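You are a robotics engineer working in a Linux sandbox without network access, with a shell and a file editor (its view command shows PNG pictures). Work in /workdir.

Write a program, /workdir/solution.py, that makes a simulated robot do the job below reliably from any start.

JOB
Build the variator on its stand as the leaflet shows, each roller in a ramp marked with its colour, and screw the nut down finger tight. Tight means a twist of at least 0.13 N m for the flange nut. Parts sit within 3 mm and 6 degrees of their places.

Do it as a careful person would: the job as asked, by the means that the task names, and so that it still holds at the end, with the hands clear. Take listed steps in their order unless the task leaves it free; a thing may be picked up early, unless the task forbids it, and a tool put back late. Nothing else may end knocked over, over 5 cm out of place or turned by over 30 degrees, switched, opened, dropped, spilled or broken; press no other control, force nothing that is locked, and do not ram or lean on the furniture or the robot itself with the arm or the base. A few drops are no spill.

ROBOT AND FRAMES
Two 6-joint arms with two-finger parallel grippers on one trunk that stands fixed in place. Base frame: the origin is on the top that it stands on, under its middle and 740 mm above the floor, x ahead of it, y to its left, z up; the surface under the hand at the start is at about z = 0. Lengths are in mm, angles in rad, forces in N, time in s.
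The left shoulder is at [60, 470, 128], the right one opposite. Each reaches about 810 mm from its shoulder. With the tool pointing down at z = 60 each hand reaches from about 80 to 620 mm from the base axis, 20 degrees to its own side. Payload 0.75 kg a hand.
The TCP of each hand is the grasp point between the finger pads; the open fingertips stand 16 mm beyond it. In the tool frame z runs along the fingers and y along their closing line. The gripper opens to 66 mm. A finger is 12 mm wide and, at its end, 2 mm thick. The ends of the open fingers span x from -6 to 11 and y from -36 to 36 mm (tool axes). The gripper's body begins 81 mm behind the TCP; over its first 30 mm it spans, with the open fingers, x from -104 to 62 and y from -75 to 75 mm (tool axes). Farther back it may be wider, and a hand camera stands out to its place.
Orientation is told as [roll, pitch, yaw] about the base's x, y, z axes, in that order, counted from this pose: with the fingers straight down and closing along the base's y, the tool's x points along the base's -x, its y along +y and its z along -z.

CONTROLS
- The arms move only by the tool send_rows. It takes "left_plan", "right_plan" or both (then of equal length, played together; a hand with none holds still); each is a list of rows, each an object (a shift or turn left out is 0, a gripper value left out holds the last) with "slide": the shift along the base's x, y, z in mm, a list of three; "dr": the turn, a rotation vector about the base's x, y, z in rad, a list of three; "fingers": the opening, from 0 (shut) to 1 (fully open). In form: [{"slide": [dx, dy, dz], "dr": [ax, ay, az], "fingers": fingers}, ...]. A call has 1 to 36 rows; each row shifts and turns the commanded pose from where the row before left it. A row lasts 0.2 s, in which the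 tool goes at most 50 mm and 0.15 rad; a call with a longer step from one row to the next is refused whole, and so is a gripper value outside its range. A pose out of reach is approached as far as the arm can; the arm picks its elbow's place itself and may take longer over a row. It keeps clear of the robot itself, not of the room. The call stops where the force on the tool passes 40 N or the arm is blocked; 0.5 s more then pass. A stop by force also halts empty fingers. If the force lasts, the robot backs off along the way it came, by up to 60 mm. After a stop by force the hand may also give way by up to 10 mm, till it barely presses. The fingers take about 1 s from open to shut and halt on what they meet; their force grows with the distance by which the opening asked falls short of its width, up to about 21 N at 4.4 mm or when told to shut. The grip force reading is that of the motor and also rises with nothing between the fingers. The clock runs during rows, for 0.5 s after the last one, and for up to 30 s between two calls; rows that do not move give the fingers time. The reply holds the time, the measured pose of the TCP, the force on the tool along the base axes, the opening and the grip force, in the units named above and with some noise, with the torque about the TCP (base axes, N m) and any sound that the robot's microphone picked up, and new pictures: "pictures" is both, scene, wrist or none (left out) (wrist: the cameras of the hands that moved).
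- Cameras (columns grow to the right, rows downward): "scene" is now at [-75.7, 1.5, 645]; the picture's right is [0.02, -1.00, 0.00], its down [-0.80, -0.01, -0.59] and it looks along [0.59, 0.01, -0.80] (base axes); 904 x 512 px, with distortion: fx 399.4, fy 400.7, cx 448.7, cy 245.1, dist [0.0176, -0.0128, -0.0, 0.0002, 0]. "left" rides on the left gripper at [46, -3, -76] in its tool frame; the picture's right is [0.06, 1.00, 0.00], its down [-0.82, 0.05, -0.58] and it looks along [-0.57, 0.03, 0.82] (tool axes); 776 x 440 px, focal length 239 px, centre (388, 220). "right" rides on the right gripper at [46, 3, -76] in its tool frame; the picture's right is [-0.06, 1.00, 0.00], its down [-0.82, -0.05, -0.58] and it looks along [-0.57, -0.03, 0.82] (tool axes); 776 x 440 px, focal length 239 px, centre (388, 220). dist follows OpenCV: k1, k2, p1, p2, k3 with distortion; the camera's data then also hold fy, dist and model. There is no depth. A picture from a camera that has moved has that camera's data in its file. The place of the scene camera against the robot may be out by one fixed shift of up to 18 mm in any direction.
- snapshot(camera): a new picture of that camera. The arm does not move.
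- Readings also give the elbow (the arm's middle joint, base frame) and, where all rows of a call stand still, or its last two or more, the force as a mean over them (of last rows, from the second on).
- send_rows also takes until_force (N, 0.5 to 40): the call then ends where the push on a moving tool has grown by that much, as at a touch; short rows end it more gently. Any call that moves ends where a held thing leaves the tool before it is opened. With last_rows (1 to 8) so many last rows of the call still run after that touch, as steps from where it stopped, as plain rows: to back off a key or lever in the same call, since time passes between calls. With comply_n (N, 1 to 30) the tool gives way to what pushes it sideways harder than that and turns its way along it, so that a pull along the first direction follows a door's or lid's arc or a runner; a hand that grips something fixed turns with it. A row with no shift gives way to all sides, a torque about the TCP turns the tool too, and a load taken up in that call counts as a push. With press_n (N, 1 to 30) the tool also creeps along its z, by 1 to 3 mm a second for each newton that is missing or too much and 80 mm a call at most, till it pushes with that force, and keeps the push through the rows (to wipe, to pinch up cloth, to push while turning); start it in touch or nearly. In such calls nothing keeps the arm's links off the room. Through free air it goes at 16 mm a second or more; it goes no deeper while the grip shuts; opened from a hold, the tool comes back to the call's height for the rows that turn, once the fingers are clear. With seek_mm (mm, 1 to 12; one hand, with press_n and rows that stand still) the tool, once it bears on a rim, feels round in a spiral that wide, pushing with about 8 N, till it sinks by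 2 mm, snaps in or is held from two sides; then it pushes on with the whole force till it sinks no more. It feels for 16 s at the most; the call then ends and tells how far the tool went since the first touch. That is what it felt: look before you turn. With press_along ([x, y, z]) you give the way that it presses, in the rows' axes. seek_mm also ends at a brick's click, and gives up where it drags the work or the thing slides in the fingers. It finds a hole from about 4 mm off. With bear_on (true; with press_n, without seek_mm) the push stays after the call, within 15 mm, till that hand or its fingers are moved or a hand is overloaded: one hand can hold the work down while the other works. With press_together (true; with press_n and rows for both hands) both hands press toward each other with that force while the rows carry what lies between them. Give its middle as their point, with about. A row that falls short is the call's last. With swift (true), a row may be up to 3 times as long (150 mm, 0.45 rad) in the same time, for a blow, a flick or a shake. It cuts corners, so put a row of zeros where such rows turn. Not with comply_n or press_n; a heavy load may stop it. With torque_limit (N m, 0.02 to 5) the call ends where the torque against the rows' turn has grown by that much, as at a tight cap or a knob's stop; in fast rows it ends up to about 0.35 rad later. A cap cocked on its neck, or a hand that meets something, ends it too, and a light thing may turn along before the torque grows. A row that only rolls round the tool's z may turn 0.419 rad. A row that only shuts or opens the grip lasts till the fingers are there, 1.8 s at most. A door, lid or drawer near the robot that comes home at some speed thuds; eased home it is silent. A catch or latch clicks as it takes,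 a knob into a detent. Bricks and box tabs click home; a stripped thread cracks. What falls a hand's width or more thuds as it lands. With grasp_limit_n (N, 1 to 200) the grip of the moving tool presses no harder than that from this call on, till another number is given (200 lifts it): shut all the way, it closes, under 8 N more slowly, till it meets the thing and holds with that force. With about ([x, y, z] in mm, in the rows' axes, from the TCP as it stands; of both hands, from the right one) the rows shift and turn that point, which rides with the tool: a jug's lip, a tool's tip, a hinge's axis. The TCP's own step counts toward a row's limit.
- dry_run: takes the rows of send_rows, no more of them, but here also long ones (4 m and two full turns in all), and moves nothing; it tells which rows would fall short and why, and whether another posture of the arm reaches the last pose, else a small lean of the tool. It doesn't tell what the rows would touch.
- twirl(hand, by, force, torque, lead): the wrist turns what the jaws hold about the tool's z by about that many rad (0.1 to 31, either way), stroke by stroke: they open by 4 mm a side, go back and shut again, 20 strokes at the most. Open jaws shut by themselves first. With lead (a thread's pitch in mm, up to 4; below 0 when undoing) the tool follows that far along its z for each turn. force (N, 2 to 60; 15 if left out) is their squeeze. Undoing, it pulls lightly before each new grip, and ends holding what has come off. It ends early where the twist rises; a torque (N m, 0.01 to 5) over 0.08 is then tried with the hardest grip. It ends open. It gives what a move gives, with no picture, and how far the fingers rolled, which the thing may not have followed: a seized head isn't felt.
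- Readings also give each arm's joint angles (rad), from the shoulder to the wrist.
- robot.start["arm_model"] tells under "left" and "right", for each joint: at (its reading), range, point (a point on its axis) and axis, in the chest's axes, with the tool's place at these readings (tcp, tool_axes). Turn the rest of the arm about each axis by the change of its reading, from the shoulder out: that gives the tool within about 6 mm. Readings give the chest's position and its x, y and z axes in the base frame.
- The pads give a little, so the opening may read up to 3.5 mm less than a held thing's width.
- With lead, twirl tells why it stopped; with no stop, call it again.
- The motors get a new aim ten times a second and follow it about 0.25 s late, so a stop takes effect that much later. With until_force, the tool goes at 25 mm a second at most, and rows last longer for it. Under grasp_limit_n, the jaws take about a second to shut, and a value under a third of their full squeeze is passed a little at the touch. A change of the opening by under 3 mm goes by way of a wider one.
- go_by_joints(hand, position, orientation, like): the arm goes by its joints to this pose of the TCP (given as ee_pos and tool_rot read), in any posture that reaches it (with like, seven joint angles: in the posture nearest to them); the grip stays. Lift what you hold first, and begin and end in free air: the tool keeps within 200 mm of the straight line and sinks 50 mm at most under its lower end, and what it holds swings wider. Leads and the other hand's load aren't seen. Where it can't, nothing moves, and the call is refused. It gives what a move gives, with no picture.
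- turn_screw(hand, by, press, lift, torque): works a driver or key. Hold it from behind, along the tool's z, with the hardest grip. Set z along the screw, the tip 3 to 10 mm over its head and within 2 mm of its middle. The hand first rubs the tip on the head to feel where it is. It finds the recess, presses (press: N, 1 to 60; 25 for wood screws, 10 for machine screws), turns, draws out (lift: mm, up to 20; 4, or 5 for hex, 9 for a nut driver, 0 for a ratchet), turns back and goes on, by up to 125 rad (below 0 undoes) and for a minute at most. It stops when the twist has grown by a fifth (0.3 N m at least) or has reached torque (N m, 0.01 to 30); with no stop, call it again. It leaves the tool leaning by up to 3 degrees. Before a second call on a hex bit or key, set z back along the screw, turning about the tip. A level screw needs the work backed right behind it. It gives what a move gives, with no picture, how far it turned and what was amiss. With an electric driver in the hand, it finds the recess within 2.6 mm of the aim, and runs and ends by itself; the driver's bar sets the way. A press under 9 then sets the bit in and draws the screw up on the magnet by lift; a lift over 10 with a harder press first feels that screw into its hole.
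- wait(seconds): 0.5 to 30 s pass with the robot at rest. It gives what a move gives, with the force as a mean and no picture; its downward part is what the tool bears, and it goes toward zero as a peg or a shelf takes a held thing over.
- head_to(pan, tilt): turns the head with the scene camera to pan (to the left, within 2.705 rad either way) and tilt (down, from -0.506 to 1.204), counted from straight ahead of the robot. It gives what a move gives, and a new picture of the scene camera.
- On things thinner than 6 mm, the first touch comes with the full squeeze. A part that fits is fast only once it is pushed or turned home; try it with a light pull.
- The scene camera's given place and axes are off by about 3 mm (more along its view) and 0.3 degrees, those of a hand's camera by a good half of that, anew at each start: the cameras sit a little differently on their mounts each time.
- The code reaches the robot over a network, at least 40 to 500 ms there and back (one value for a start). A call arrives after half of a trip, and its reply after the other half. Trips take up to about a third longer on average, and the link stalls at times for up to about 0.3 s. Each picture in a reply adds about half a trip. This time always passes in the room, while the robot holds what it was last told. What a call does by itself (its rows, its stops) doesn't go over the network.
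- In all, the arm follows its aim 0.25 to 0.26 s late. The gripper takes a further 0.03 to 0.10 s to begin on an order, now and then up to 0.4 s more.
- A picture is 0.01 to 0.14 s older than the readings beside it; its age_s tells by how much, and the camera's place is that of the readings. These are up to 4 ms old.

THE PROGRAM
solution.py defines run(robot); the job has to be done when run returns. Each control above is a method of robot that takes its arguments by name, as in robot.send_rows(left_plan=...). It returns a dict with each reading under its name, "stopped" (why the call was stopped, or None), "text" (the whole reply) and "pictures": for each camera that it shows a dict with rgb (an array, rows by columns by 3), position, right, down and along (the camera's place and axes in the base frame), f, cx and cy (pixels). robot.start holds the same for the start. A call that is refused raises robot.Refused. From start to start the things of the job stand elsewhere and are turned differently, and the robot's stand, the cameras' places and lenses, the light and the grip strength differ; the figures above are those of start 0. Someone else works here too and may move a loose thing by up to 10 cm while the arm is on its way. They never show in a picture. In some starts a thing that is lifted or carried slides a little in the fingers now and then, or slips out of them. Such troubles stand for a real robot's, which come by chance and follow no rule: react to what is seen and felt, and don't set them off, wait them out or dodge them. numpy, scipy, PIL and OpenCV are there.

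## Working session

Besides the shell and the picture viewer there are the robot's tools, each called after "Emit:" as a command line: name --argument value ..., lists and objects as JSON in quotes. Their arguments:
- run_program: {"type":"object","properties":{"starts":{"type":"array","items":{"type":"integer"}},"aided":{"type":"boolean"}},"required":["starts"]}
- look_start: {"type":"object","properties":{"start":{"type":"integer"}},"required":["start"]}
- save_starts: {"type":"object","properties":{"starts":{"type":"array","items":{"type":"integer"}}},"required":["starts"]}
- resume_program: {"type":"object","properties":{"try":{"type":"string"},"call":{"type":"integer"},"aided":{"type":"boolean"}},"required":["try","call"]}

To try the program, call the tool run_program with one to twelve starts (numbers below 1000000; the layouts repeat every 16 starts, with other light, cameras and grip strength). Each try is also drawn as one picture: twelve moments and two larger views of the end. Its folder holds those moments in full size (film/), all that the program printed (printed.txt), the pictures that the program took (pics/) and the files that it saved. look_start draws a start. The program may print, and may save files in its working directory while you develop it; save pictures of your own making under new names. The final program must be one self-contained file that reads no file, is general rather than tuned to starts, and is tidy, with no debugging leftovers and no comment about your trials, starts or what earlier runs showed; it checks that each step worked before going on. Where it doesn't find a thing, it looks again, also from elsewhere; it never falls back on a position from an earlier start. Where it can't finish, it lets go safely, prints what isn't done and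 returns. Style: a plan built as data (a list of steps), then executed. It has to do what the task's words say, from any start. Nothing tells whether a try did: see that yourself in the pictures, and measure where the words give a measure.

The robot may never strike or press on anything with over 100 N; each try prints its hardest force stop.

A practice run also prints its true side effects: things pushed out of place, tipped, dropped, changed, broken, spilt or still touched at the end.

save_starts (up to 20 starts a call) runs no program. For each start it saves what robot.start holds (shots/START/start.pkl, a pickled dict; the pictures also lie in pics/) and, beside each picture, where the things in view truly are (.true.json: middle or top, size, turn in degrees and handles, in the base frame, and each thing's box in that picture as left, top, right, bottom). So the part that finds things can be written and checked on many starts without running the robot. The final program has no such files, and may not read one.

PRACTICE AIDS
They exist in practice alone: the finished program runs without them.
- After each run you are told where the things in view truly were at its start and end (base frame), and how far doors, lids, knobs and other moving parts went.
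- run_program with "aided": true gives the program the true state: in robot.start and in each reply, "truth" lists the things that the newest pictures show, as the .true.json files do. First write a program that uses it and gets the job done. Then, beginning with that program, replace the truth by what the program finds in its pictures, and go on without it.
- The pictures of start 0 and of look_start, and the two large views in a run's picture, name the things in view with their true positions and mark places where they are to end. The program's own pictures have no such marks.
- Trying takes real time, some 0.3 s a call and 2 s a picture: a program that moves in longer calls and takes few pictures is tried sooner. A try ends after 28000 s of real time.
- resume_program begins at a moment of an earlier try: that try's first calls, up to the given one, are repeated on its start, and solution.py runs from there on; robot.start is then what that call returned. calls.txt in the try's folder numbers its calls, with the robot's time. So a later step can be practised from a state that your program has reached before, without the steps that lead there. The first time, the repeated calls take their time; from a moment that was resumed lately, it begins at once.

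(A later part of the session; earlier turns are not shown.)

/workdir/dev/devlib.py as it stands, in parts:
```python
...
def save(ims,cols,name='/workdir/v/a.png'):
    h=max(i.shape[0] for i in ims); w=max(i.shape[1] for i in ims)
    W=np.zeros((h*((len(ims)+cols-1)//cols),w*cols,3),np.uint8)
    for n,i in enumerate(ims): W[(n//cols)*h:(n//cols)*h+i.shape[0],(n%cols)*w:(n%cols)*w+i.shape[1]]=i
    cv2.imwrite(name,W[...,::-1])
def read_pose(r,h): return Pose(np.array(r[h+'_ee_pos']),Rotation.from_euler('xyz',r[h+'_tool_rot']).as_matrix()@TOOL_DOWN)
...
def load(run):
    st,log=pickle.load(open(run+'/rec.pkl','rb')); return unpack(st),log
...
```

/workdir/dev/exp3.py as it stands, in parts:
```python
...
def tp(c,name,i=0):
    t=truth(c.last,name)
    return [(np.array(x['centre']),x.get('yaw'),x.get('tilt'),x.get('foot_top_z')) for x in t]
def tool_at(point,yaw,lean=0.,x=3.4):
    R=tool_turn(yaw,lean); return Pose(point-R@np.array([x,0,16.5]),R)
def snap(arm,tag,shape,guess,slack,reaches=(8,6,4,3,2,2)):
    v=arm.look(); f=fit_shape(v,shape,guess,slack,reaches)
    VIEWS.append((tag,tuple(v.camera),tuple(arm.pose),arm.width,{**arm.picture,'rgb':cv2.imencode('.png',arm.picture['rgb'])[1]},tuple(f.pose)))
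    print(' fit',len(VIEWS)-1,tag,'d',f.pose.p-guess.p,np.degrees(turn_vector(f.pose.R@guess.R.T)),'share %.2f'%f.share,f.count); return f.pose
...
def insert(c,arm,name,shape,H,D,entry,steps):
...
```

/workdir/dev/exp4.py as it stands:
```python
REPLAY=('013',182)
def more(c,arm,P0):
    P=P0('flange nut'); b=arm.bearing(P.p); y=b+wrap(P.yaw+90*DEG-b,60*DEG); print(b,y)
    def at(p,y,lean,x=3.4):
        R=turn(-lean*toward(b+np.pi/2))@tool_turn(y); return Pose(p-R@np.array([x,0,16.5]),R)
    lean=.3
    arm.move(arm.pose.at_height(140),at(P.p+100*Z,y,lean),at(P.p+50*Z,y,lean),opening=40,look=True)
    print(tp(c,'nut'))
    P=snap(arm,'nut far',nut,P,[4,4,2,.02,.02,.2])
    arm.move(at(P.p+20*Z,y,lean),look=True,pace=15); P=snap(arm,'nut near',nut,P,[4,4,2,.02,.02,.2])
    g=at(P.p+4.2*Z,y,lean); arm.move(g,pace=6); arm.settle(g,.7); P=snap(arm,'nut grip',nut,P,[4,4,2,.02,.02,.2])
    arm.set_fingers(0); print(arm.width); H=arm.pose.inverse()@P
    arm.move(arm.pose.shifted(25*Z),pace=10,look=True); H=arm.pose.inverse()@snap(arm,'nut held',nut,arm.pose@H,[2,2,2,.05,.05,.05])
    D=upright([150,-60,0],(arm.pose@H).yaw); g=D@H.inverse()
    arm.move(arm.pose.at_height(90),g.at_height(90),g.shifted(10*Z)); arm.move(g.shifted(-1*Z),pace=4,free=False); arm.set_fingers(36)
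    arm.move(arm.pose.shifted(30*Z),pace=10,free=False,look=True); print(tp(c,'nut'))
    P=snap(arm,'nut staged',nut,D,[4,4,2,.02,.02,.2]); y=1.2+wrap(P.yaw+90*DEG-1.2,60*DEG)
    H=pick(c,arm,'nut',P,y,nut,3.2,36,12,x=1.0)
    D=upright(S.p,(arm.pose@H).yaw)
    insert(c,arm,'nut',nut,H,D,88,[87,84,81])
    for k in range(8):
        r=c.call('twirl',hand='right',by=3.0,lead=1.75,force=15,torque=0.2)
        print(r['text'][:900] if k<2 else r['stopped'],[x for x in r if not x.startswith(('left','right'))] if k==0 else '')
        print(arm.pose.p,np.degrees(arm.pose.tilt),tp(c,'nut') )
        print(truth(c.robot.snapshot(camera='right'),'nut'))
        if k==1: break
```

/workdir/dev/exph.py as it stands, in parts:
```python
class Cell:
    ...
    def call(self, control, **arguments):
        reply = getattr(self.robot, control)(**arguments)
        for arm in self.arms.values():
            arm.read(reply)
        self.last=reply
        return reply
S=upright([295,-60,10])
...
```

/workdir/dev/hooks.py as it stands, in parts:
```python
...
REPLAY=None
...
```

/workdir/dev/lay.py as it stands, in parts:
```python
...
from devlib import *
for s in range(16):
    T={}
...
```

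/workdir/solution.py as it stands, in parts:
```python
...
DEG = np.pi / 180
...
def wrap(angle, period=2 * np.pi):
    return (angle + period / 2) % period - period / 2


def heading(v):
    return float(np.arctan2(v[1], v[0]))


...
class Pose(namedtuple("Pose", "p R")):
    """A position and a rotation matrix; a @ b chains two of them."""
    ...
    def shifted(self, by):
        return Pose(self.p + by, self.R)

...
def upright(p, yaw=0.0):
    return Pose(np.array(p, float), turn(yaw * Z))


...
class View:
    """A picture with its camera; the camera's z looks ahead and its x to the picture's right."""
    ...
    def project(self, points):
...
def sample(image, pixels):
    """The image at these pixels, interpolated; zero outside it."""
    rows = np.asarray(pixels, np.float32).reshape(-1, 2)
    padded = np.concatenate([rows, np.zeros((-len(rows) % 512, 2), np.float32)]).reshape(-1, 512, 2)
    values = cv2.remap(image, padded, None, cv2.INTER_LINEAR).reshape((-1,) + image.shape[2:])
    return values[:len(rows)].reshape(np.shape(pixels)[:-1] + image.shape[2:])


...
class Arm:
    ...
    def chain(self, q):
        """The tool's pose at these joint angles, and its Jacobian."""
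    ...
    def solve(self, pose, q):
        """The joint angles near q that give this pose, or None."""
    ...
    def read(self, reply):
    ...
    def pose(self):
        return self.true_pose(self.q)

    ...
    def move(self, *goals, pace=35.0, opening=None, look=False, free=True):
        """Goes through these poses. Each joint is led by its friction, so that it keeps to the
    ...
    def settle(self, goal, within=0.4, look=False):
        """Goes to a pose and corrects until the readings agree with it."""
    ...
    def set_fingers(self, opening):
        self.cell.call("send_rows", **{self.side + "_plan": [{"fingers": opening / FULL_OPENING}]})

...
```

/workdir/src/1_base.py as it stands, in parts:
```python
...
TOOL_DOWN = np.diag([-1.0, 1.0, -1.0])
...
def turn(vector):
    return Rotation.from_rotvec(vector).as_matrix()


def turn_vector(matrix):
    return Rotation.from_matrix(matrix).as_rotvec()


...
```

```bash
cd /workdir; ls runs | tail -1; sed -n '/---- live/,$p' runs/014*/out.txt | sed 's/array//g' | cut -c1-900
```

```text
014_start4
---- live
 fit 77 plate side d [-0.17  0.09  0.03] [-0.54  1.27  0.25] share 0.68 169
1.2404631819108285 1.7453292519943293
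[(([258., 107.,  16.]), -50.0, 0, [10.0, 22.0])]
 fit 78 nut far d [-0.05  0.21 -1.56] [-0.09 -0.06  0.74] share 1.00 70
 fit 79 nut near d [ 0.08 -0.18 -0.25] [-0.36 -0.03 -0.31] share 1.00 70
 fit 80 nut grip d [-0.21 -0.19  0.1 ] [-0.25 -0.09 -0.62] share 1.00 71
16.2
 fit 81 nut held d [-0.47 -0.21  0.88] [ 1.3  -0.72 -0.21] share 0.76 45
[(([149., -60.,   6.]), -51.0, 0, [0.0, 12.0])]
 fit 82 nut staged d [-0.71 -0.29 -1.92] [-0.09 -0.01  0.09] share 0.99 71
 fit 83 nut far d [-0.16  0.13 -0.64] [-0.15 -0.    0.02] share 0.92 72
 fit 84 nut near d [-0.12  0.06  0.53] [-0.17  0.12 -0.3 ] share 0.96 70
 at grip [-0.92  0.87  1.28]
 fit 85 nut grip d [-0.29 -0.34  0.35] [-0.01  0.15  0.11] share 0.90 70
 closed 16.1 33.2 [-0.82  0.97  1.38]
 fit 86 nut held d [-0.54  0.83  0.16] [-0.11 -0.28 -0.06] share 0.55 42
 held [ 1.44 -1.51 20.72] [ 1.33 -0.53 20.56] 16.1
 fit 87 nut over d [ 0.64  0.82 -0.82] [-0.93  0.53 -0.22] share 0.56 43
 hover [ 0.32  0.94 81.28] [(([295., -59., 101.]), -50.0, 2, [94.0, 107.0])]
 fit 88 nut z87 d [-1.05 -0.64  0.26] [-0.48  0.52  0.19] share 0.73 45
 down 87 [ 0.4   0.62 87.79] [ 0.11  0.04 -0.05] [5.0, 6.3, 2.2] [(([295., -60.,  97.]), -50.0, 2, [90.0, 103.0])] None
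 fit 89 nut z84 d [-0.98 -0.58  0.01] [-0.25  0.74 -0.01] share 0.69 45
 down 84 [ 0.32  0.24 84.8 ] [-0.1  -0.05  0.02] [-1.1, -1.8, -2.8] [(([295., -60.,  94.]), -50.0, 2, [88.0, 100.0])] None
 fit 90 nut z81 d [-1.01 -0.65  0.27] [-0.62  0.61  0.32] share 0.67 45
 down 81 [ 0.4  -0.12 82.01] [ 0.06 -0.07 -0.02] [2.1, 3.5, 0.1] [(([295., -60.,  91.]), -50.0, 2, [85.0, 98.0])] None
t: 485.7
left_ee_pos: [259.6, 330.6, 231.9]
left_tool_rot: [-0.005, -0.004, -0.6]
left_wrist_force: [0.1, 0.2, 0.5]
left_mean force: [-0.18, -0.15, -0.1]
left_wrist_torque: [0.01, -0.03, 0.04]
left_width: 66.1
left_grasp_force: 0.0
left_joint angles: [0.606, -0.384, 0.0, 1.943, 0.005, 1.578, 0.005]
left_elbow: [11.5, 500.9, 429.6]
right_ee_pos: [297.9, -65.2, 88.8]
right_tool_rot: [-0.08, 0.009, -2.08]
right_wrist_force: [1.4, 2.6, 2.6]
right_mean force: [1.55, 3.51, 3.58]
right_wrist_torque: [-0.06, -0.04, 0.03]
right_width: 65.8
right_grasp_force: 0.1
right_joint angles: [1.005, 0.436, 0.0, 1.428, 0.084, 1.272, 3.06]
right_elbow: [157.2, -318.5, 372.7]
chest position: [-0.1, -0.2, 128.1]
chest axes: [[1.0, 0.0, 0.0], [0.0, 1.0, 0.0], [0.0, 0.0, 1.0]]
head pan, tilt: [-0.288, 0.997]
fingers rolled: 2.321
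strokes: 5 ['stopped', 'text', 't', 'chest position', 'chest axes', 'head pan, tilt', 'fingers rolled', 'strokes', 'truth', 'pictures']
[297.18 -59.82  86.39] 176.40544242169827 [(([295., -60.,  89.]), 170.0, 0, [83.0, 95.0])]
[{'name': 'flange nut', 'centre': [295.0, -60.0, 89.0], 'size': [24.0, 24.0, 12.0], 'yaw': 170.0, 'tilt': 0, 'foot_top_z': [83.0, 95.0]}]
t: 557.9
left_ee_pos: [259.6, 330.6, 231.9]
left_tool_rot: [-0.005, -0.004, -0.6]
left_wrist_force: [-0.2, 0.1, 0.2]
left_mean force: [-0.07, -0.02, -0.24]
left_wrist_torque: [-0.04, 0.02, 0.02]
left_width: 66.1
left_grasp_force: 0.0
left_joint angles: [0.606, -0.384, 0.0, 1.943, 0.005, 1.578, 0.005]
left_elbow: [11.5, 500.9, 429.6]
right_ee_pos: [303.0, -70.0, 85.7]
right_tool_rot: [-0.092, -0.009, -2.1]
right_wrist_force: [-4.5, -6.8, -1.2]
right_mean force: [-4.49, -5.13, -1.08]
right_wrist_torque: [0.31, -0.13, -0.05]
right_width: 66.2
right_grasp_force: 0.0
right_joint angles: [0.986, 0.449, 0.0, 1.421, 0.096, 1.288, 3.058]
right_elbow: [161.4, -317.7, 372.7]
chest position: [-0.1, -0.2, 128.1]
chest axes: [[1.0, 0.0, 0.0], [0.0, 1.0, 0.0], [0.0, 0.0, 1.0]]
head pan, tilt: [-0.288, 0.997]
fingers rolled: 0.052
strokes: 3 
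[302.36 -64.78  83.12] 176.21178255592764 [(([295., -60.,  89.]), 170.0, 0, [83.0, 95.0])]
[{'name': 'flange nut', 'centre': [295.0, -60.0, 89.0], 'size': [24.0, 24.0, 12.0], 'yaw': 170.0, 'tilt': 0, 'foot_top_z': [83.0, 95.0]}]
```

```bash
cd /workdir && cat > dev/t.py <<'E'
import sys; sys.path.insert(0,'dev')
from devlib import *
st,log=load('runs/014_start4')
for n,a,r in log[-6:]:
    print(n,{k:v for k,v in a.items() if 'plan' not in k},r.get('t'),r.get('right_joint angles'),r.get('right_width'),r.get('stopped'))
    if n=='twirl': print(r['text'][r['text'].index('head pan'):][:600]); print('HEAD',r['text'][:100])
E
python dev/t.py; tail -6 runs/014_start4/calls.txt; ls runs/014_start4/film
```

```text
send_rows {'pictures': 'wrist'} 416.3 [1.023, 0.419, 0.0, 1.388, 0.044, 1.332, 0.38] 16.1 None
send_rows {'pictures': 'wrist'} 418.0 [1.023, 0.419, 0.0, 1.396, 0.044, 1.319, 0.38] 16.1 None
twirl {'hand': 'right', 'by': 3.0, 'lead': 1.75, 'force': 15, 'torque': 0.2} 485.7 [1.005, 0.436, 0.0, 1.428, 0.084, 1.272, 3.06] 65.8 None
head pan, tilt: [-0.288, 0.997]
fingers rolled: 2.321
strokes: 5
HEAD t: 485.7
left_ee_pos: [259.6, 330.6, 231.9]
left_tool_rot: [-0.005, -0.004, -0.6]
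left_wrist_force: 
snapshot {'camera': 'right'} None None None None
twirl {'hand': 'right', 'by': 3.0, 'lead': 1.75, 'force': 15, 'torque': 0.2} 557.9 [0.986, 0.449, 0.0, 1.421, 0.096, 1.288, 3.058] 66.2 None
head pan, tilt: [-0.288, 0.997]
fingers rolled: 0.052
strokes: 3
HEAD t: 557.9
left_ee_pos: [259.6, 330.6, 231.9]
left_tool_rot: [-0.005, -0.004, -0.6]
left_wrist_force: 
snapshot {'camera': 'right'} None None None None
217 416.3 s send_rows
218 418.0 s send_rows
219 485.7 s twirl
220 486.0 s snapshot
221 557.9 s twirl
222 558.1 s snapshot
00_0s.png
01_26s.png
02_48s.png
03_71s.png
04_95s.png
05_124s.png
06_154s.png
07_194s.png
08_242s.png
09_301s.png
10_377s.png
11_558s.png
```

View /workdir/runs/014_start4/film.png

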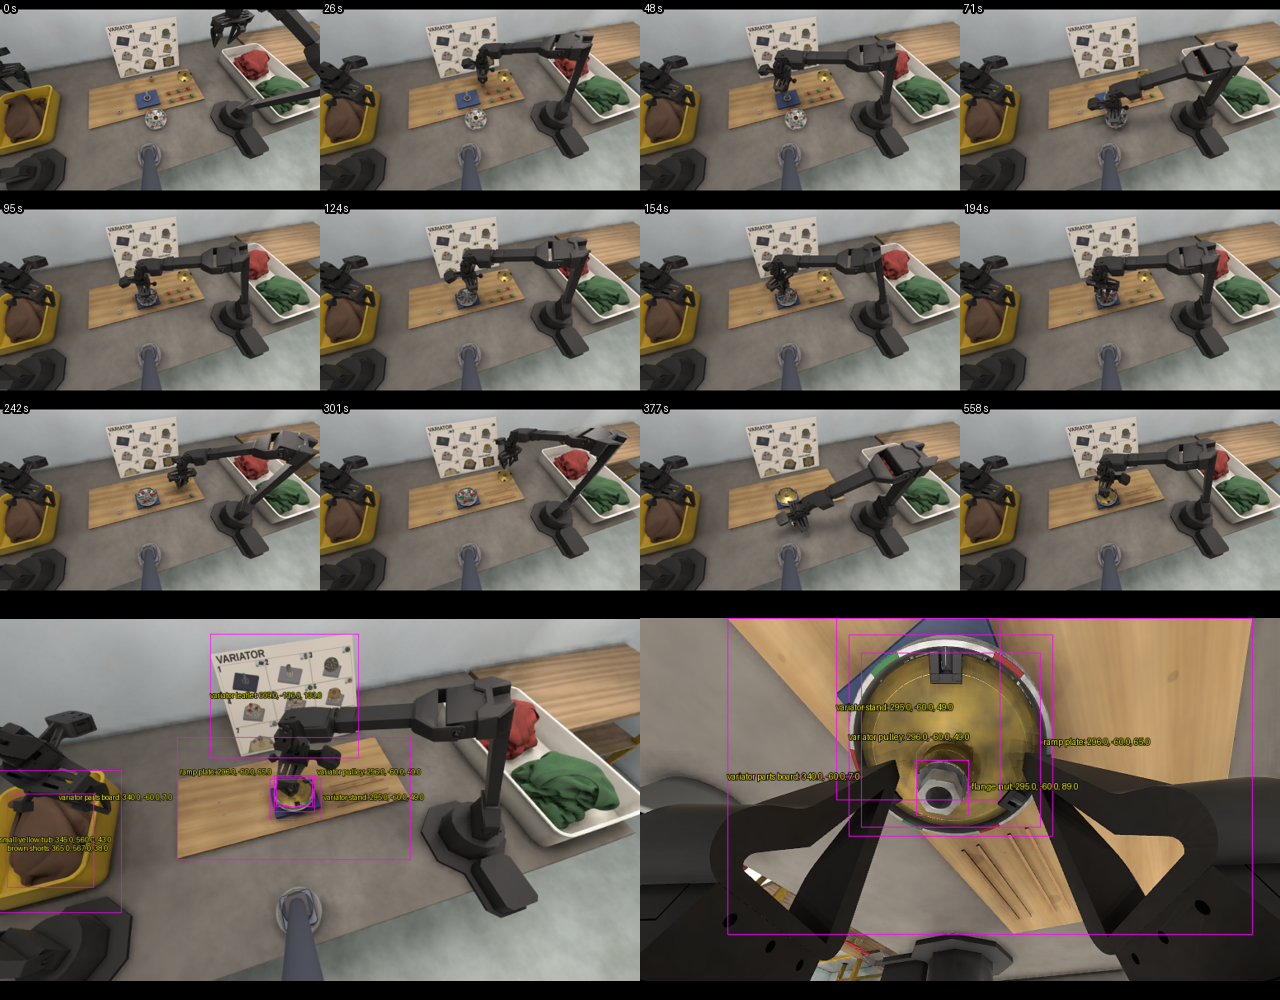

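```bash
cd /workdir && python - <<'E'
s=open('dev/exp4.py').read()
s=s.replace("REPLAY=('013',182)","REPLAY=('014',218)")
s=s[:s.index("    for k in range(8):")]
s+='''    def roll(to,step,dz=0.,**kw):
        q0=arm.order.copy(); n=int(np.ceil(abs(to-q0[5])/step)); R=arm.chain(q0)[0]
        ax=R.axis; rows=[{'dr':(ax*(to-q0[5])/n).tolist(),'slide':[0,0,dz/n]} for _ in range(n)]
        r=c.call('send_rows',right_plan=rows,pictures='wrist',**kw)
        if r['stopped']: print('STOP',r['stopped']); arm.order=arm.q+arm.sag
        else:
            q0[5]=to; arm.order=arm.solve(arm.chain(q0)[0].shifted(dz*Z),q0)
        print(' roll',round(r['t']),'q5 %.3f'%arm.q[5],'want %.3f'%to,arm.pose.p,'w',arm.width,'T',r['right_wrist_torque'],r['right_wrist_force'],tp(c,'nut'),tp(c,'plate')[0][1],r.get('sound'))
        return r
    roll(2.8,.14,-.7,torque_limit=.25)
    for k in range(14):
        arm.set_fingers(30); roll(-2.6,.41)
        N=snap(arm,'nut on',nut,upright(np.r_[S.p[:2],tp(c,'nut')[0][0][2]-8],tp(c,'nut')[0][1]*DEG),[2,2,2,.01,.01,.1]); print(N.p)
        y=arm.pose.yaw_=0 if False else heading(arm.pose.R[:,1])-np.pi/2
        y+=wrap(N.yaw+90*DEG-y,60*DEG)
        g=tool_at(N.p+3.5*Z,y,x=0.); arm.move(g,pace=6); arm.settle(g,.8)
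        arm.set_fingers(0); print(' shut',arm.width,arm.pose.p-g.p)
        r=roll(arm.order[5]+5.0,.14,-1.2,torque_limit=.25)
        if r['stopped']: break
    for k in range(4):
        roll(arm.order[5]+.04,.02)
    arm.set_fingers(30); arm.move(arm.pose.shifted(30*Z),pace=10,free=False,look=True)
'''
s=s.replace("y=arm.pose.yaw_=0 if False else heading","y=heading")
open('dev/exp5.py','w').write(s)
E
cat src/*.py dev/hooks.py dev/exph.py dev/exp3.py dev/exp5.py > solution.py
```

```text
(no output)
```

Emit:
resume_program --try "014_start4" --call 218 --aided true

```text
start 4: the program ran to its end; ended at 495 s after 28 calls; force stops 0; side effects: none; picture: runs/015_start4/film.png
truly, at the start (base frame, mm): steel sleeve middle [430.0, -119.0, 29.0], turned -103.0 degrees; variator pulley middle [166.0, -74.0, 15.0], turned -97.0 degrees; red roller middle [301.0, -195.0, 19.0], turned 0.0 degrees; green roller middle [246.0, -195.0, 19.0], turned 0.0 degrees; red roller middle [246.0, -257.0, 19.0], turned 0.0 degrees; green roller middle [301.0, -257.0, 19.0], turned 0.0 degrees; red roller middle [301.0, -319.0, 19.0], turned 0.0 degrees; green roller middle [246.0, -319.0, 19.0], turned 0.0 degrees; ramp plate middle [408.0, -344.0, 21.0], turned 124.0 degrees; flange nut middle [258.0, 107.0, 16.0], turned -50.0 degrees; brown shorts middle [365.0, 567.0, 38.0], its own corners (two of the hem, then the upper outer ends) [[376.0, 612.0, 5.0], [246.0, 603.0, 5.0], [247.0, 498.0, 10.0], [395.0, 473.0, 6.0]], the middle of its top edge [290.0, 546.0, 5.0], 18% lying open; small yellow tub middle [345.0, 560.0, 43.0], turned -90.0 degrees
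truly, at the end (base frame, mm): variator pulley middle [296.0, -60.0, 49.0], turned -90.0 degrees; ramp plate middle [295.0, -60.0, 65.0], turned 150.0 degrees; flange nut middle [295.0, -60.0, 86.0], turned 30.0 degrees; variator stand middle [295.0, -60.0, 49.0], turned -90.0 degrees; variator parts board middle [340.0, -60.0, 7.0], turned -90.0 degrees; variator leaflet middle [609.0, -136.0, 133.0], turned -90.0 degrees; small yellow tub middle [345.0, 560.0, 43.0], turned -90.0 degrees; brown shorts middle [365.0, 567.0, 38.0], its own corners (two of the hem, then the upper outer ends) [[376.0, 612.0, 5.0], [246.0, 603.0, 5.0], [247.0, 498.0, 10.0], [395.0, 473.0, 6.0]], the middle of its top edge [290.0, 546.0, 5.0], 18% lying open
```

```bash
cd /workdir; ls runs | tail -1; sed -n '/---- live/,$p' runs/015*/out.txt | sed 's/array//g' | cut -c1-250
```

```text
015_start4
---- live
 fit 90 nut z81 d [-1.01 -0.65  0.27] [-0.62  0.61  0.32] share 0.67 45
 down 81 [ 0.4  -0.12 82.01] [ 0.06 -0.07 -0.02] [2.1, 3.5, 0.1] [(([295., -60.,  91.]), -50.0, 2, [85.0, 98.0])] None
 roll 428 q5 2.798 want 2.800 [295.67 -60.42 107.04] w 16.0 T [0.29, -0.23, 0.02] [-7.1, -12.2, -4.3] [(([296., -59.,  95.]), 172.0, 1, [88.0, 101.0])] 150.0 None
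 roll 432 q5 -2.585 want -2.600 [296.18 -61.3  108.87] w 29.6 T [0.27, -0.08, 0.0] [-7.3, -12.1, -3.7] [(([295., -60.,  89.]), 169.0, 0, [83.0, 95.0])] 150.0 None
 fit 91 nut on d [ 0.26 -0.21 -0.79] [ 0.   -0.07  0.11] share 0.80 70
[295.26 -60.21  80.21]
 shut 15.9 [-0.01  0.14  1.26]
 roll 447 q5 2.599 want 2.603 [295.56 -60.05 100.76] w 15.9 T [0.35, -0.15, 0.0] [-3.5, -7.4, -7.0] [(([295., -60.,  88.]), -117.0, 0, [82.0, 95.0])] 150.0 None
 roll 451 q5 -2.586 want -2.600 [295.09 -62.08 103.97] w 29.9 T [-0.14, 0.08, 0.02] [-1.8, -4.3, -1.6] [(([295., -60.,  88.]), -117.0, 0, [82.0, 94.0])] 150.0 None
 fit 92 nut on d [ 0.42 -0.07 -0.25] [ 0.01 -0.07 -1.23] share 0.77 70
[295.42 -60.07  79.75]
 shut 16.3 [0.23 0.23 0.56]
 roll 470 q5 2.377 want 2.385 [294.93 -59.41  99.67] w 15.9 T [0.06, 0.02, 0.03] [-1.1, -2.5, -0.1] [(([295., -60.,  87.]), -44.0, 0, [81.0, 93.0])] 150.0 None
 roll 475 q5 -2.586 want -2.600 [296.06 -60.68 103.53] w 30.1 T [0.06, -0.06, 0.0] [-1.7, -2.5, -0.9] [(([295., -60.,  87.]), -44.0, 0, [81.0, 93.0])] 150.0 None
 fit 93 nut on d [ 0.56 -0.12 -0.08] [ 0.04 -0.08 -0.11] share 0.80 70
[295.56 -60.12  78.92]
 shut 16.1 [-0.43  0.09  0.37]
 roll 491 q5 2.133 want 2.138 [295.31 -60.    98.44] w 16.1 T [-0.13, 0.12, 0.07] [2.8, 3.9, -0.5] [(([295., -60.,  86.]), 30.0, 0, [80.0, 92.0])] 150.0 None
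 roll 495 q5 -2.585 want -2.600 [295.75 -61.29 100.61] w 30.1 T [-0.03, 0.06, -0.03] [-2.6, -3.0, -1.3] [(([295., -60.,  86.]), 30.0, 0, [80.0, 92.0])] 150.0 None
 fit 94 nut on d [0.69 0.19 0.05] [ 0.04 -0.07 -0.02] share 0.77 71
[295.69 -59.81  78.05]
Traceback (most recent call last):
  File "solution.py", line 661, in run
    try: run0(robot)
         ~~~~^^^^^^^
  File "solution.py", line 751, in run0
    more(c,arm,P0)
    ~~~~^^^^^^^^^^
  File "solution.py", line 788, in more
    g=tool_at(N.p+3.5*Z,y,x=0.); arm.move(g,pace=6); arm.settle(g,.8)
                                 ~~~~~~~~^^^^^^^^^^
  File "solution.py", line 578, in move
    track = self.track(goals, pace)
  File "solution.py", line 546, in track
    raise Failed(f"the {self.side} hand cannot reach {goal.p.round()}")
<run_path>.Failed: the right hand cannot reach [296. -60.  98.]
```

```bash
cd /workdir && cat > dev/t.py <<'E'
import sys; sys.path.insert(0,'dev')
from devlib import *
for run in ('015_start4','007_start14'):
    try: st,log=load('runs/'+run)
    except Exception as e: print(e); continue
    P0=read_pose(st,'right'); print(run,'start',st['right_ee_pos'],st['right_tool_rot'],st['right_wrist_force'],st['right_wrist_torque'],st['right_joint angles'])
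    dR=np.eye(3); dp=np.zeros(3); E=[]
    for n,a,r in log:
        if n!='send_rows' or 'right_plan' not in a: continue
        for row in a['right_plan']: dR=turn(row.get('dr',[0,0,0]))@dR; dp+=row.get('slide',[0,0,0])
        if r['stopped']: print('stop'); break
        P=read_pose(r,'right'); E.append(np.r_[r['right_joint angles'][6],turn_vector(dR.T@P.R@TOOL_DOWN.T)*1e3,P.p-dp])
    E=np.array(E)
    for lo,hi in((-3,-2),(-2,-.7),(-.7,0),(0,.7),(.7,2),(2,3.1)):
        m=(E[:,0]>lo)&(E[:,0]<=hi)
        if m.any(): print(lo,hi,m.sum(),E[m,1:].mean(0),E[m,1:].std(0))
E
python dev/t.py; python - <<'E'
import pickle
for s in range(0,16):
    st=pickle.load(open(f'/workdir/shots/{s}/start.pkl','rb')); print(s,st['right_ee_pos'],st['right_tool_rot'],st['left_ee_pos'],st['left_tool_rot'])
E
```

```text
015_start4 start [291.2, -403.4, 323.7] [-0.003, 0.005, 0.002] [-0.3, -0.9, -0.8] [0.01, -0.04, 0.0] [0.281, -0.339, 0.0, 1.595, -0.002, 1.892, 0.279]
-3 -2 20 [  20.53  -29.49   -1.25  289.79 -406.81  317.25] [5.12 5.44 5.84 0.38 0.89 2.16]
-0.7 0 52 [  13.77   22.19   -0.65  289.18 -406.35  314.43] [3.45 7.97 2.22 0.83 1.29 3.73]
0 0.7 94 [  -7.18   21.01   -0.25  288.74 -406.68  316.55] [6.22 6.48 2.17 1.32 1.37 3.68]
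0.7 2 53 [ -21.28    4.41    0.41  288.57 -407.03  317.48] [7.01 9.05 2.19 0.81 0.9  3.24]
2 3.1 8 [ -14.45  -24.38    7.5   289.79 -406.94  317.92] [9.2  2.02 3.2  0.3  0.37 1.83]
007_start14 start [284.0, -307.8, 345.6] [-0.005, 0.007, 0.002] [-0.2, -0.6, -0.9] [0.0, -0.06, -0.01] [0.627, -0.197, 0.0, 1.388, 0.0, 1.96, 0.625]
-2 -0.7 5 [  26.85   16.14  -13.53  280.11 -310.18  335.27] [6.97 5.55 4.5  1.18 1.31 7.39]
-0.7 0 4 [   5.91   16.75    1.09  281.12 -309.38  340.88] [5.39 6.25 3.66 0.68 0.97 3.74]
0 0.7 41 [ -10.18   20.99   -0.2   281.82 -309.76  338.07] [8.05 4.84 2.04 1.16 1.24 2.74]
0.7 2 4 [ -26.64    2.54   -0.43  281.29 -311.4   338.48] [3.55 1.92 0.75 0.99 1.07 2.82]
0 [340.8, -375.0, 259.1] [-0.004, 0.009, 0.0] [289.8, -2.1, 223.1] [0.02, 0.009, -0.002]
1 [322.4, -304.7, 228.2] [-0.004, 0.005, 0.002] [395.6, 470.7, 222.3] [0.0, 0.009, 0.0]
2 [358.1, -383.6, 313.6] [-0.002, 0.011, 0.0] [395.4, 469.9, 205.3] [0.004, 0.007, 0.002]
3 [280.8, -310.7, 342.7] [-0.005, 0.005, -0.005] [395.9, 469.7, 204.9] [0.002, 0.009, 0.0]
4 [291.2, -403.4, 323.7] [-0.003, 0.005, 0.002] [395.4, 469.8, 203.9] [0.002, 0.012, 0.0]
5 [292.5, -369.1, 294.3] [-0.004, 0.005, 0.004] [396.6, 470.5, 290.7] [-0.002, 0.009, 0.0]
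6 [371.5, -453.4, 312.5] [-0.004, 0.009, 0.002] [290.4, 0.0, 223.6] [0.014, 0.005, 0.0]
7 [318.2, -478.2, 250.6] [0.0, 0.007, 0.0] [395.8, 469.6, 246.5] [0.002, 0.01, 0.0]
8 [336.9, -467.0, 312.4] [-0.002, 0.007, 0.0] [395.8, 470.7, 204.3] [-0.002, 0.01, 0.0]
9 [316.7, -425.2, 317.3] [-0.003, 0.005, 0.0] [395.3, 471.0, 204.7] [0.0, 0.008, 0.0]
10 [375.5, -366.6, 260.6] [-0.005, 0.009, 0.004] [352.2, 39.0, 223.9] [0.014, 0.009, 0.0]
11 [387.7, -316.4, 253.0] [-0.004, 0.007, 0.002] [395.7, 470.7, 247.7] [0.0, 0.011, -0.002]
12 [337.7, -378.2, 252.0] [-0.003, 0.009, 0.002] [396.4, 469.9, 247.1] [0.003, 0.01, -0.005]
13 [288.6, -422.4, 354.5] [0.0, 0.007, 0.004] [395.7, 469.5, 204.1] [0.002, 0.011, 0.0]
14 [284.0, -307.8, 345.6] [-0.005, 0.007, 0.002] [395.6, 469.6, 204.3] [0.002, 0.01, 0.0]
15 [250.1, -335.9, 357.9] [-0.005, 0.005, 0.002] [395.8, 470.8, 204.7] [0.0, 0.007, -0.002]
```

```bash
cd /workdir && python - <<'E'
s=open('dev/exp5.py').read()
s=s.replace("    roll(2.8,.14,-.7,torque_limit=.25)\n","""    R0=Rotation.from_euler('xyz',c.robot.start['right_tool_rot']).as_matrix()@TOOL_DOWN
    o=arm.chain(arm.order)[0]; new=arm.solve(Pose(o.p,o.R@R0.T@TOOL_DOWN),arm.order); arm.sag+=new-arm.order; arm.order=new; print('sag',arm.sag*1e3,arm.play*1e3)
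    arm.move(arm.pose.shifted(-5*Z),pace=3,free=False); print(arm.pose.p,tp(c,'nut'))
    roll(2.8,.14,-.7,torque_limit=.25)
""")
s=s.replace("y+=wrap(N.yaw+90*DEG-y,60*DEG)","y+=wrap(N.yaw+90*DEG-y+.2,60*DEG)-.2")
s=s.replace("arm.order[5]+5.0,","min(arm.order[5]+5.2,2.95),").replace("range(14)","range(16)").replace("tp(c,'nut')[0][0][2]-8]","tp(c,'nut')[0][0][2]-8.5]").replace("[2,2,2,.01,.01,.1]); print(N.p)","[5,5,5,.01,.01,.1]); print(N.p)")
open('dev/exp5.py','w').write(s)
E
cat src/*.py dev/hooks.py dev/exph.py dev/exp3.py dev/exp5.py > solution.py
```

```text
(no output)
```

Emit:
resume_program --try "014_start4" --call 218 --aided true

```text
start 4: the program ran to its end; ended at 440 s after 9 calls; force stops 0; side effects: va nut is still touched; picture: runs/016_start4/film.png
truly, at the start (base frame, mm): steel sleeve middle [430.0, -119.0, 29.0], turned -103.0 degrees; variator pulley middle [166.0, -74.0, 15.0], turned -97.0 degrees; red roller middle [301.0, -195.0, 19.0], turned 0.0 degrees; green roller middle [246.0, -195.0, 19.0], turned 0.0 degrees; red roller middle [246.0, -257.0, 19.0], turned 0.0 degrees; green roller middle [301.0, -257.0, 19.0], turned 0.0 degrees; red roller middle [301.0, -319.0, 19.0], turned 0.0 degrees; green roller middle [246.0, -319.0, 19.0], turned 0.0 degrees; ramp plate middle [408.0, -344.0, 21.0], turned 124.0 degrees; flange nut middle [258.0, 107.0, 16.0], turned -50.0 degrees; brown shorts middle [365.0, 567.0, 38.0], its own corners (two of the hem, then the upper outer ends) [[376.0, 612.0, 5.0], [246.0, 603.0, 5.0], [247.0, 498.0, 10.0], [395.0, 473.0, 6.0]], the middle of its top edge [290.0, 546.0, 5.0], 18% lying open; small yellow tub middle [345.0, 560.0, 43.0], turned -90.0 degrees
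truly, at the end (base frame, mm): variator pulley middle [296.0, -60.0, 49.0], turned -90.0 degrees; ramp plate middle [295.0, -60.0, 65.0], turned 150.0 degrees; flange nut middle [295.0, -60.0, 89.0], turned 172.0 degrees; variator stand middle [295.0, -60.0, 49.0], turned -90.0 degrees; variator parts board middle [340.0, -60.0, 7.0], turned -90.0 degrees; variator leaflet middle [609.0, -136.0, 133.0], turned -90.0 degrees; small yellow tub middle [345.0, 560.0, 43.0], turned -90.0 degrees; brown shorts middle [365.0, 567.0, 38.0], its own corners (two of the hem, then the upper outer ends) [[376.0, 612.0, 5.0], [246.0, 603.0, 5.0], [247.0, 498.0, 10.0], [395.0, 473.0, 6.0]], the middle of its top edge [290.0, 546.0, 5.0], 18% lying open
```

```bash
cd /workdir; ls runs | tail -1; sed -n '/---- live/,$p' runs/016*/out.txt | sed 's/array//g' | grep -v "fit " | cut -c1-220
```

```text
016_start4
---- live
 down 81 [ 0.4  -0.12 82.01] [ 0.06 -0.07 -0.02] [2.1, 3.5, 0.1] [(([295., -60.,  91.]), -50.0, 2, [85.0, 98.0])] None
sag [  2.15 -11.62 -12.66  -2.82  -0.91   3.47] [ 1.82 20.41  6.89  1.5   1.35  1.2 ]
[295.29 -59.67 101.81] [(([295., -60.,  89.]), -50.0, 0, [83.0, 95.0])]
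 roll 428 q5 2.795 want 2.800 [295.32 -60.77 101.15] w 16.3 T [0.07, 0.03, 0.03] [-2.5, -4.8, -1.3] [(([295., -60.,  89.]), 171.0, 0, [83.0, 95.0])] 150.0 None
 roll 433 q5 -2.584 want -2.600 [296.52 -61.04 102.82] w 30.2 T [0.03, -0.02, -0.01] [-1.9, -4.3, -0.2] [(([295., -60.,  89.]), 171.0, 0, [83.0, 95.0])] 150.0 None
[295.02 -60.17  79.53]
 shut 16.1 [0.42 0.21 1.56]
Traceback (most recent call last):
  File "solution.py", line 661, in run
    try: run0(robot)
         ~~~~^^^^^^^
  File "solution.py", line 751, in run0
    more(c,arm,P0)
    ~~~~^^^^^^^^^^
  File "solution.py", line 793, in more
    r=roll(min(arm.order[5]+5.2,2.95),.14,-1.2,torque_limit=.25)
  File "solution.py", line 776, in roll
    r=c.call('send_rows',right_plan=rows,pictures='wrist',**kw)
  File "solution.py", line 638, in call
    reply = getattr(self.robot, control)(**arguments)
  File "solution.py", line 627, in f
    else: r=getattr(s.r,name)(**a); s.log.append((name,a,s.pack(r)))
            ~~~~~~~~~~~~~~~~~^^^^^
Refused: the rows must be a list of 1 to 36 entries
```

```bash
cd /workdir && sed -i 's/r=roll(min(arm.order\[5\]+5.2,2.95),.14,-1.2,torque_limit=.25)/r=roll(min(arm.order[5]+5.2,2.95),.2,0,torque_limit=.25)/' dev/exp5.py && cat src/*.py dev/hooks.py dev/exph.py dev/exp3.py dev/exp5.py > solution.py
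```

```text
(no output)
```

Emit:
resume_program --try "014_start4" --call 218 --aided true

```text
start 4: the program ran to its end; ended at 579 s after 69 calls; force stops 0; side effects: none; picture: runs/017_start4/film.png
truly, at the start (base frame, mm): steel sleeve middle [430.0, -119.0, 29.0], turned -103.0 degrees; variator pulley middle [166.0, -74.0, 15.0], turned -97.0 degrees; red roller middle [301.0, -195.0, 19.0], turned 0.0 degrees; green roller middle [246.0, -195.0, 19.0], turned 0.0 degrees; red roller middle [246.0, -257.0, 19.0], turned 0.0 degrees; green roller middle [301.0, -257.0, 19.0], turned 0.0 degrees; red roller middle [301.0, -319.0, 19.0], turned 0.0 degrees; green roller middle [246.0, -319.0, 19.0], turned 0.0 degrees; ramp plate middle [408.0, -344.0, 21.0], turned 124.0 degrees; flange nut middle [258.0, 107.0, 16.0], turned -50.0 degrees; brown shorts middle [365.0, 567.0, 38.0], its own corners (two of the hem, then the upper outer ends) [[376.0, 612.0, 5.0], [246.0, 603.0, 5.0], [247.0, 498.0, 10.0], [395.0, 473.0, 6.0]], the middle of its top edge [290.0, 546.0, 5.0], 18% lying open; small yellow tub middle [345.0, 560.0, 43.0], turned -90.0 degrees
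truly, at the end (base frame, mm): variator pulley middle [296.0, -60.0, 49.0], turned -91.0 degrees; ramp plate middle [295.0, -59.0, 65.0], turned 149.0 degrees; flange nut middle [295.0, -60.0, 82.0], turned -77.0 degrees; variator stand middle [295.0, -60.0, 49.0], turned -90.0 degrees; variator parts board middle [340.0, -60.0, 7.0], turned -90.0 degrees; variator leaflet middle [609.0, -136.0, 133.0], turned -90.0 degrees; small yellow tub middle [345.0, 560.0, 43.0], turned -90.0 degrees; brown shorts middle [365.0, 567.0, 38.0], its own corners (two of the hem, then the upper outer ends) [[376.0, 612.0, 5.0], [246.0, 603.0, 5.0], [247.0, 498.0, 10.0], [395.0, 473.0, 6.0]], the middle of its top edge [290.0, 546.0, 5.0], 18% lying open
```

```bash
cd /workdir; ls runs | tail -1; sed -n '/---- live/,$p' runs/017*/out.txt | sed 's/array//g' | grep -v "fit \|want -2.6" | cut -c1-260
```

```text
017_start4
---- live
 down 81 [ 0.4  -0.12 82.01] [ 0.06 -0.07 -0.02] [2.1, 3.5, 0.1] [(([295., -60.,  91.]), -50.0, 2, [85.0, 98.0])] None
sag [  2.15 -11.62 -12.66  -2.82  -0.91   3.47] [ 1.82 20.41  6.89  1.5   1.35  1.2 ]
[295.29 -59.67 101.81] [(([295., -60.,  89.]), -50.0, 0, [83.0, 95.0])]
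 roll 428 q5 2.790 want 2.800 [295.13 -60.87 101.24] w 16.0 T [0.04, -0.11, 0.06] [-2.8, -4.2, -1.3] [(([295., -60.,  89.]), 171.0, 0, [83.0, 95.0])] 150.0 None
[296.09 -59.76  80.65]
 shut 22.8 [ 0.14 -0.22 -1.17]
 roll 448 q5 2.788 want 2.800 [295.74 -60.02  97.93] w 22.2 T [0.04, -0.05, 0.07] [-0.8, 0.1, -0.6] [(([295., -60.,  88.]), -111.0, 0, [82.0, 94.0])] 150.0 None
[295.57 -59.79  79.51]
 shut 21.6 [-0.03 -0.29 -0.52]
 roll 465 q5 2.424 want 2.438 [295.57 -59.62  99.05] w 15.8 T [-0.17, 0.15, 0.05] [3.5, 5.6, 0.2] [(([295., -60.,  87.]), -47.0, 0, [81.0, 93.0])] 150.0 None
[295.77 -59.94  78.28]
 shut 22.5 [ 0.84  0.89 -1.27]
 roll 486 q5 2.376 want 2.394 [295.64 -59.44  95.59] w 22.3 T [-0.14, 0.06, 0.06] [1.7, 3.9, -0.5] [(([295., -60.,  86.]), 32.0, 0, [80.0, 92.0])] 150.0 None
[295.96 -59.65  77.88]
 shut 16.1 [ 0.59 -0.3   0.22]
 roll 509 q5 2.930 want 2.950 [295.68 -58.61  97.21] w 16.1 T [-0.18, 0.13, 0.04] [0.5, 0.2, -0.6] [(([295., -59.,  85.]), 104.0, 0, [79.0, 91.0])] 150.0 None
[295.62 -59.9   76.02]
 shut 22.4 [-0.75 -0.26 -0.22]
 roll 523 q5 2.918 want 2.934 [295.38 -60.12  96.1 ] w 16.2 T [0.26, -0.14, 0.05] [-1.7, -4.1, 1.2] [(([295., -60.,  84.]), 166.0, 0, [78.0, 90.0])] 150.0 None
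[295.49 -59.7   75.3 ]
 shut 16.3 [ 0.4  -0.22  0.21]
 roll 537 q5 2.847 want 2.870 [295.65 -59.58  94.7 ] w 16.3 T [-0.05, 0.1, 0.06] [1.2, 2.1, -0.6] [(([295., -60.,  83.]), -131.0, 0, [77.0, 89.0])] 150.0 None
[296.22 -59.51  75.29]
 shut 15.8 [ 0.56 -0.02  0.33]
 roll 560 q5 2.837 want 2.884 [295.84 -58.2   94.68] w 15.9 T [-0.26, 0.14, 0.36] [5.9, 8.4, 1.8] [(([295., -59.,  82.]), -68.0, 0, [76.0, 88.0])] 150.0 None
[296.09 -59.82  73.9 ]
 shut 15.9 [-0.59  0.02  0.88]
STOP stopped in row 3 (right hand): the torque grew by the amount asked; the commanded pose is now the measured one
 roll 569 q5 -2.325 want 2.802 [295.98 -59.73  94.91] w 15.8 T [0.07, -0.11, -0.27] [0.7, 1.4, 1.4] [(([295., -59.,  82.]), -75.0, 0, [76.0, 88.0])] 150.0 None
 roll 570 q5 -2.326 want -2.276 [295.98 -59.74  94.9 ] w 16.2 T [0.23, -0.29, 0.2] [-3.6, -5.3, -0.1] [(([295., -59.,  82.]), -75.0, 0, [76.0, 88.0])] 150.0 None
 roll 572 q5 -2.292 want -2.236 [295.77 -59.74  94.91] w 16.2 T [0.22, -0.22, 0.27] [-3.3, -5.5, 0.3] [(([295., -59.,  82.]), -75.0, 0, [76.0, 88.0])] 150.0 None
 roll 573 q5 -2.257 want -2.196 [295.67 -59.77  94.89] w 16.3 T [0.17, -0.22, 0.42] [-2.0, -4.8, -0.9] [(([295., -59.,  82.]), -76.0, 0, [76.0, 88.0])] 150.0 None
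 roll 575 q5 -2.224 want -2.156 [296.07 -59.69  94.79] w 16.4 T [0.27, -0.2, 0.48] [-3.1, -4.8, 0.0] [(([295., -60.,  82.]), -76.0, 0, [76.0, 88.0])] 149.0 None
```

```bash
cd /workdir
for r in 012 013 014 017; do ls -l --time-style=full-iso runs/$r*/solution.py runs/$r*/out.txt runs/$r*/film.png | awk '{print $7,$9}' | cut -c1-8,19-; ls runs/$r*/pics | wc -l; ls -l --time-style=full-iso -tr runs/$r*/pics | sed -n '2p;$p' | awk '{print $7,$9}'; done
cat > dev/t.py <<'E'
import sys; sys.path.insert(0,'dev')
from devlib import *
ims=[]
for s in (0,1,3,7,13,15,18,21,24,27,30,35):
    st=pickle.load(open(f'shots/{s}/start.pkl','rb')); v=View(st['pictures']['scene'])
    g=np.stack(np.meshgrid(np.arange(380,-560,-1.5),np.arange(560,60,-1.5)),-1); P=np.dstack([g[...,1],g[...,0],0*g[...,0]+10])
    im=sample(v.rgb,v.project(P)).astype(np.uint8).copy(); cv2.putText(im,str(s),(4,16),0,.6,(255,0,255),2); ims.append(im)
save(ims,3)
E
python dev/t.py
```

```text
00:00:00 runs/012_start4/film.png
15:18:37 runs/012_start4/out.txt
15:15:46 runs/012_start4/solution.py
64
00:00:00.000000000 061_right.png
00:00:00.000000000 000_left.json
00:00:00 runs/013_start4/film.png
15:31:28 runs/013_start4/out.txt
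15:20:19 runs/013_start4/solution.py
174
00:00:00.000000000 220_right.png
00:00:00.000000000 000_left.json
00:00:00 runs/014_start4/film.png
15:53:13 runs/014_start4/out.txt
15:39:22 runs/014_start4/solution.py
32
00:00:00.000000000 266_right.png
00:00:00.000000000 221_right.json
00:00:00 runs/017_start4/film.png
16:09:17 runs/017_start4/out.txt
16:03:44 runs/017_start4/solution.py
46
00:00:00.000000000 338_right.png
00:00:00.000000000 263_right.json
```

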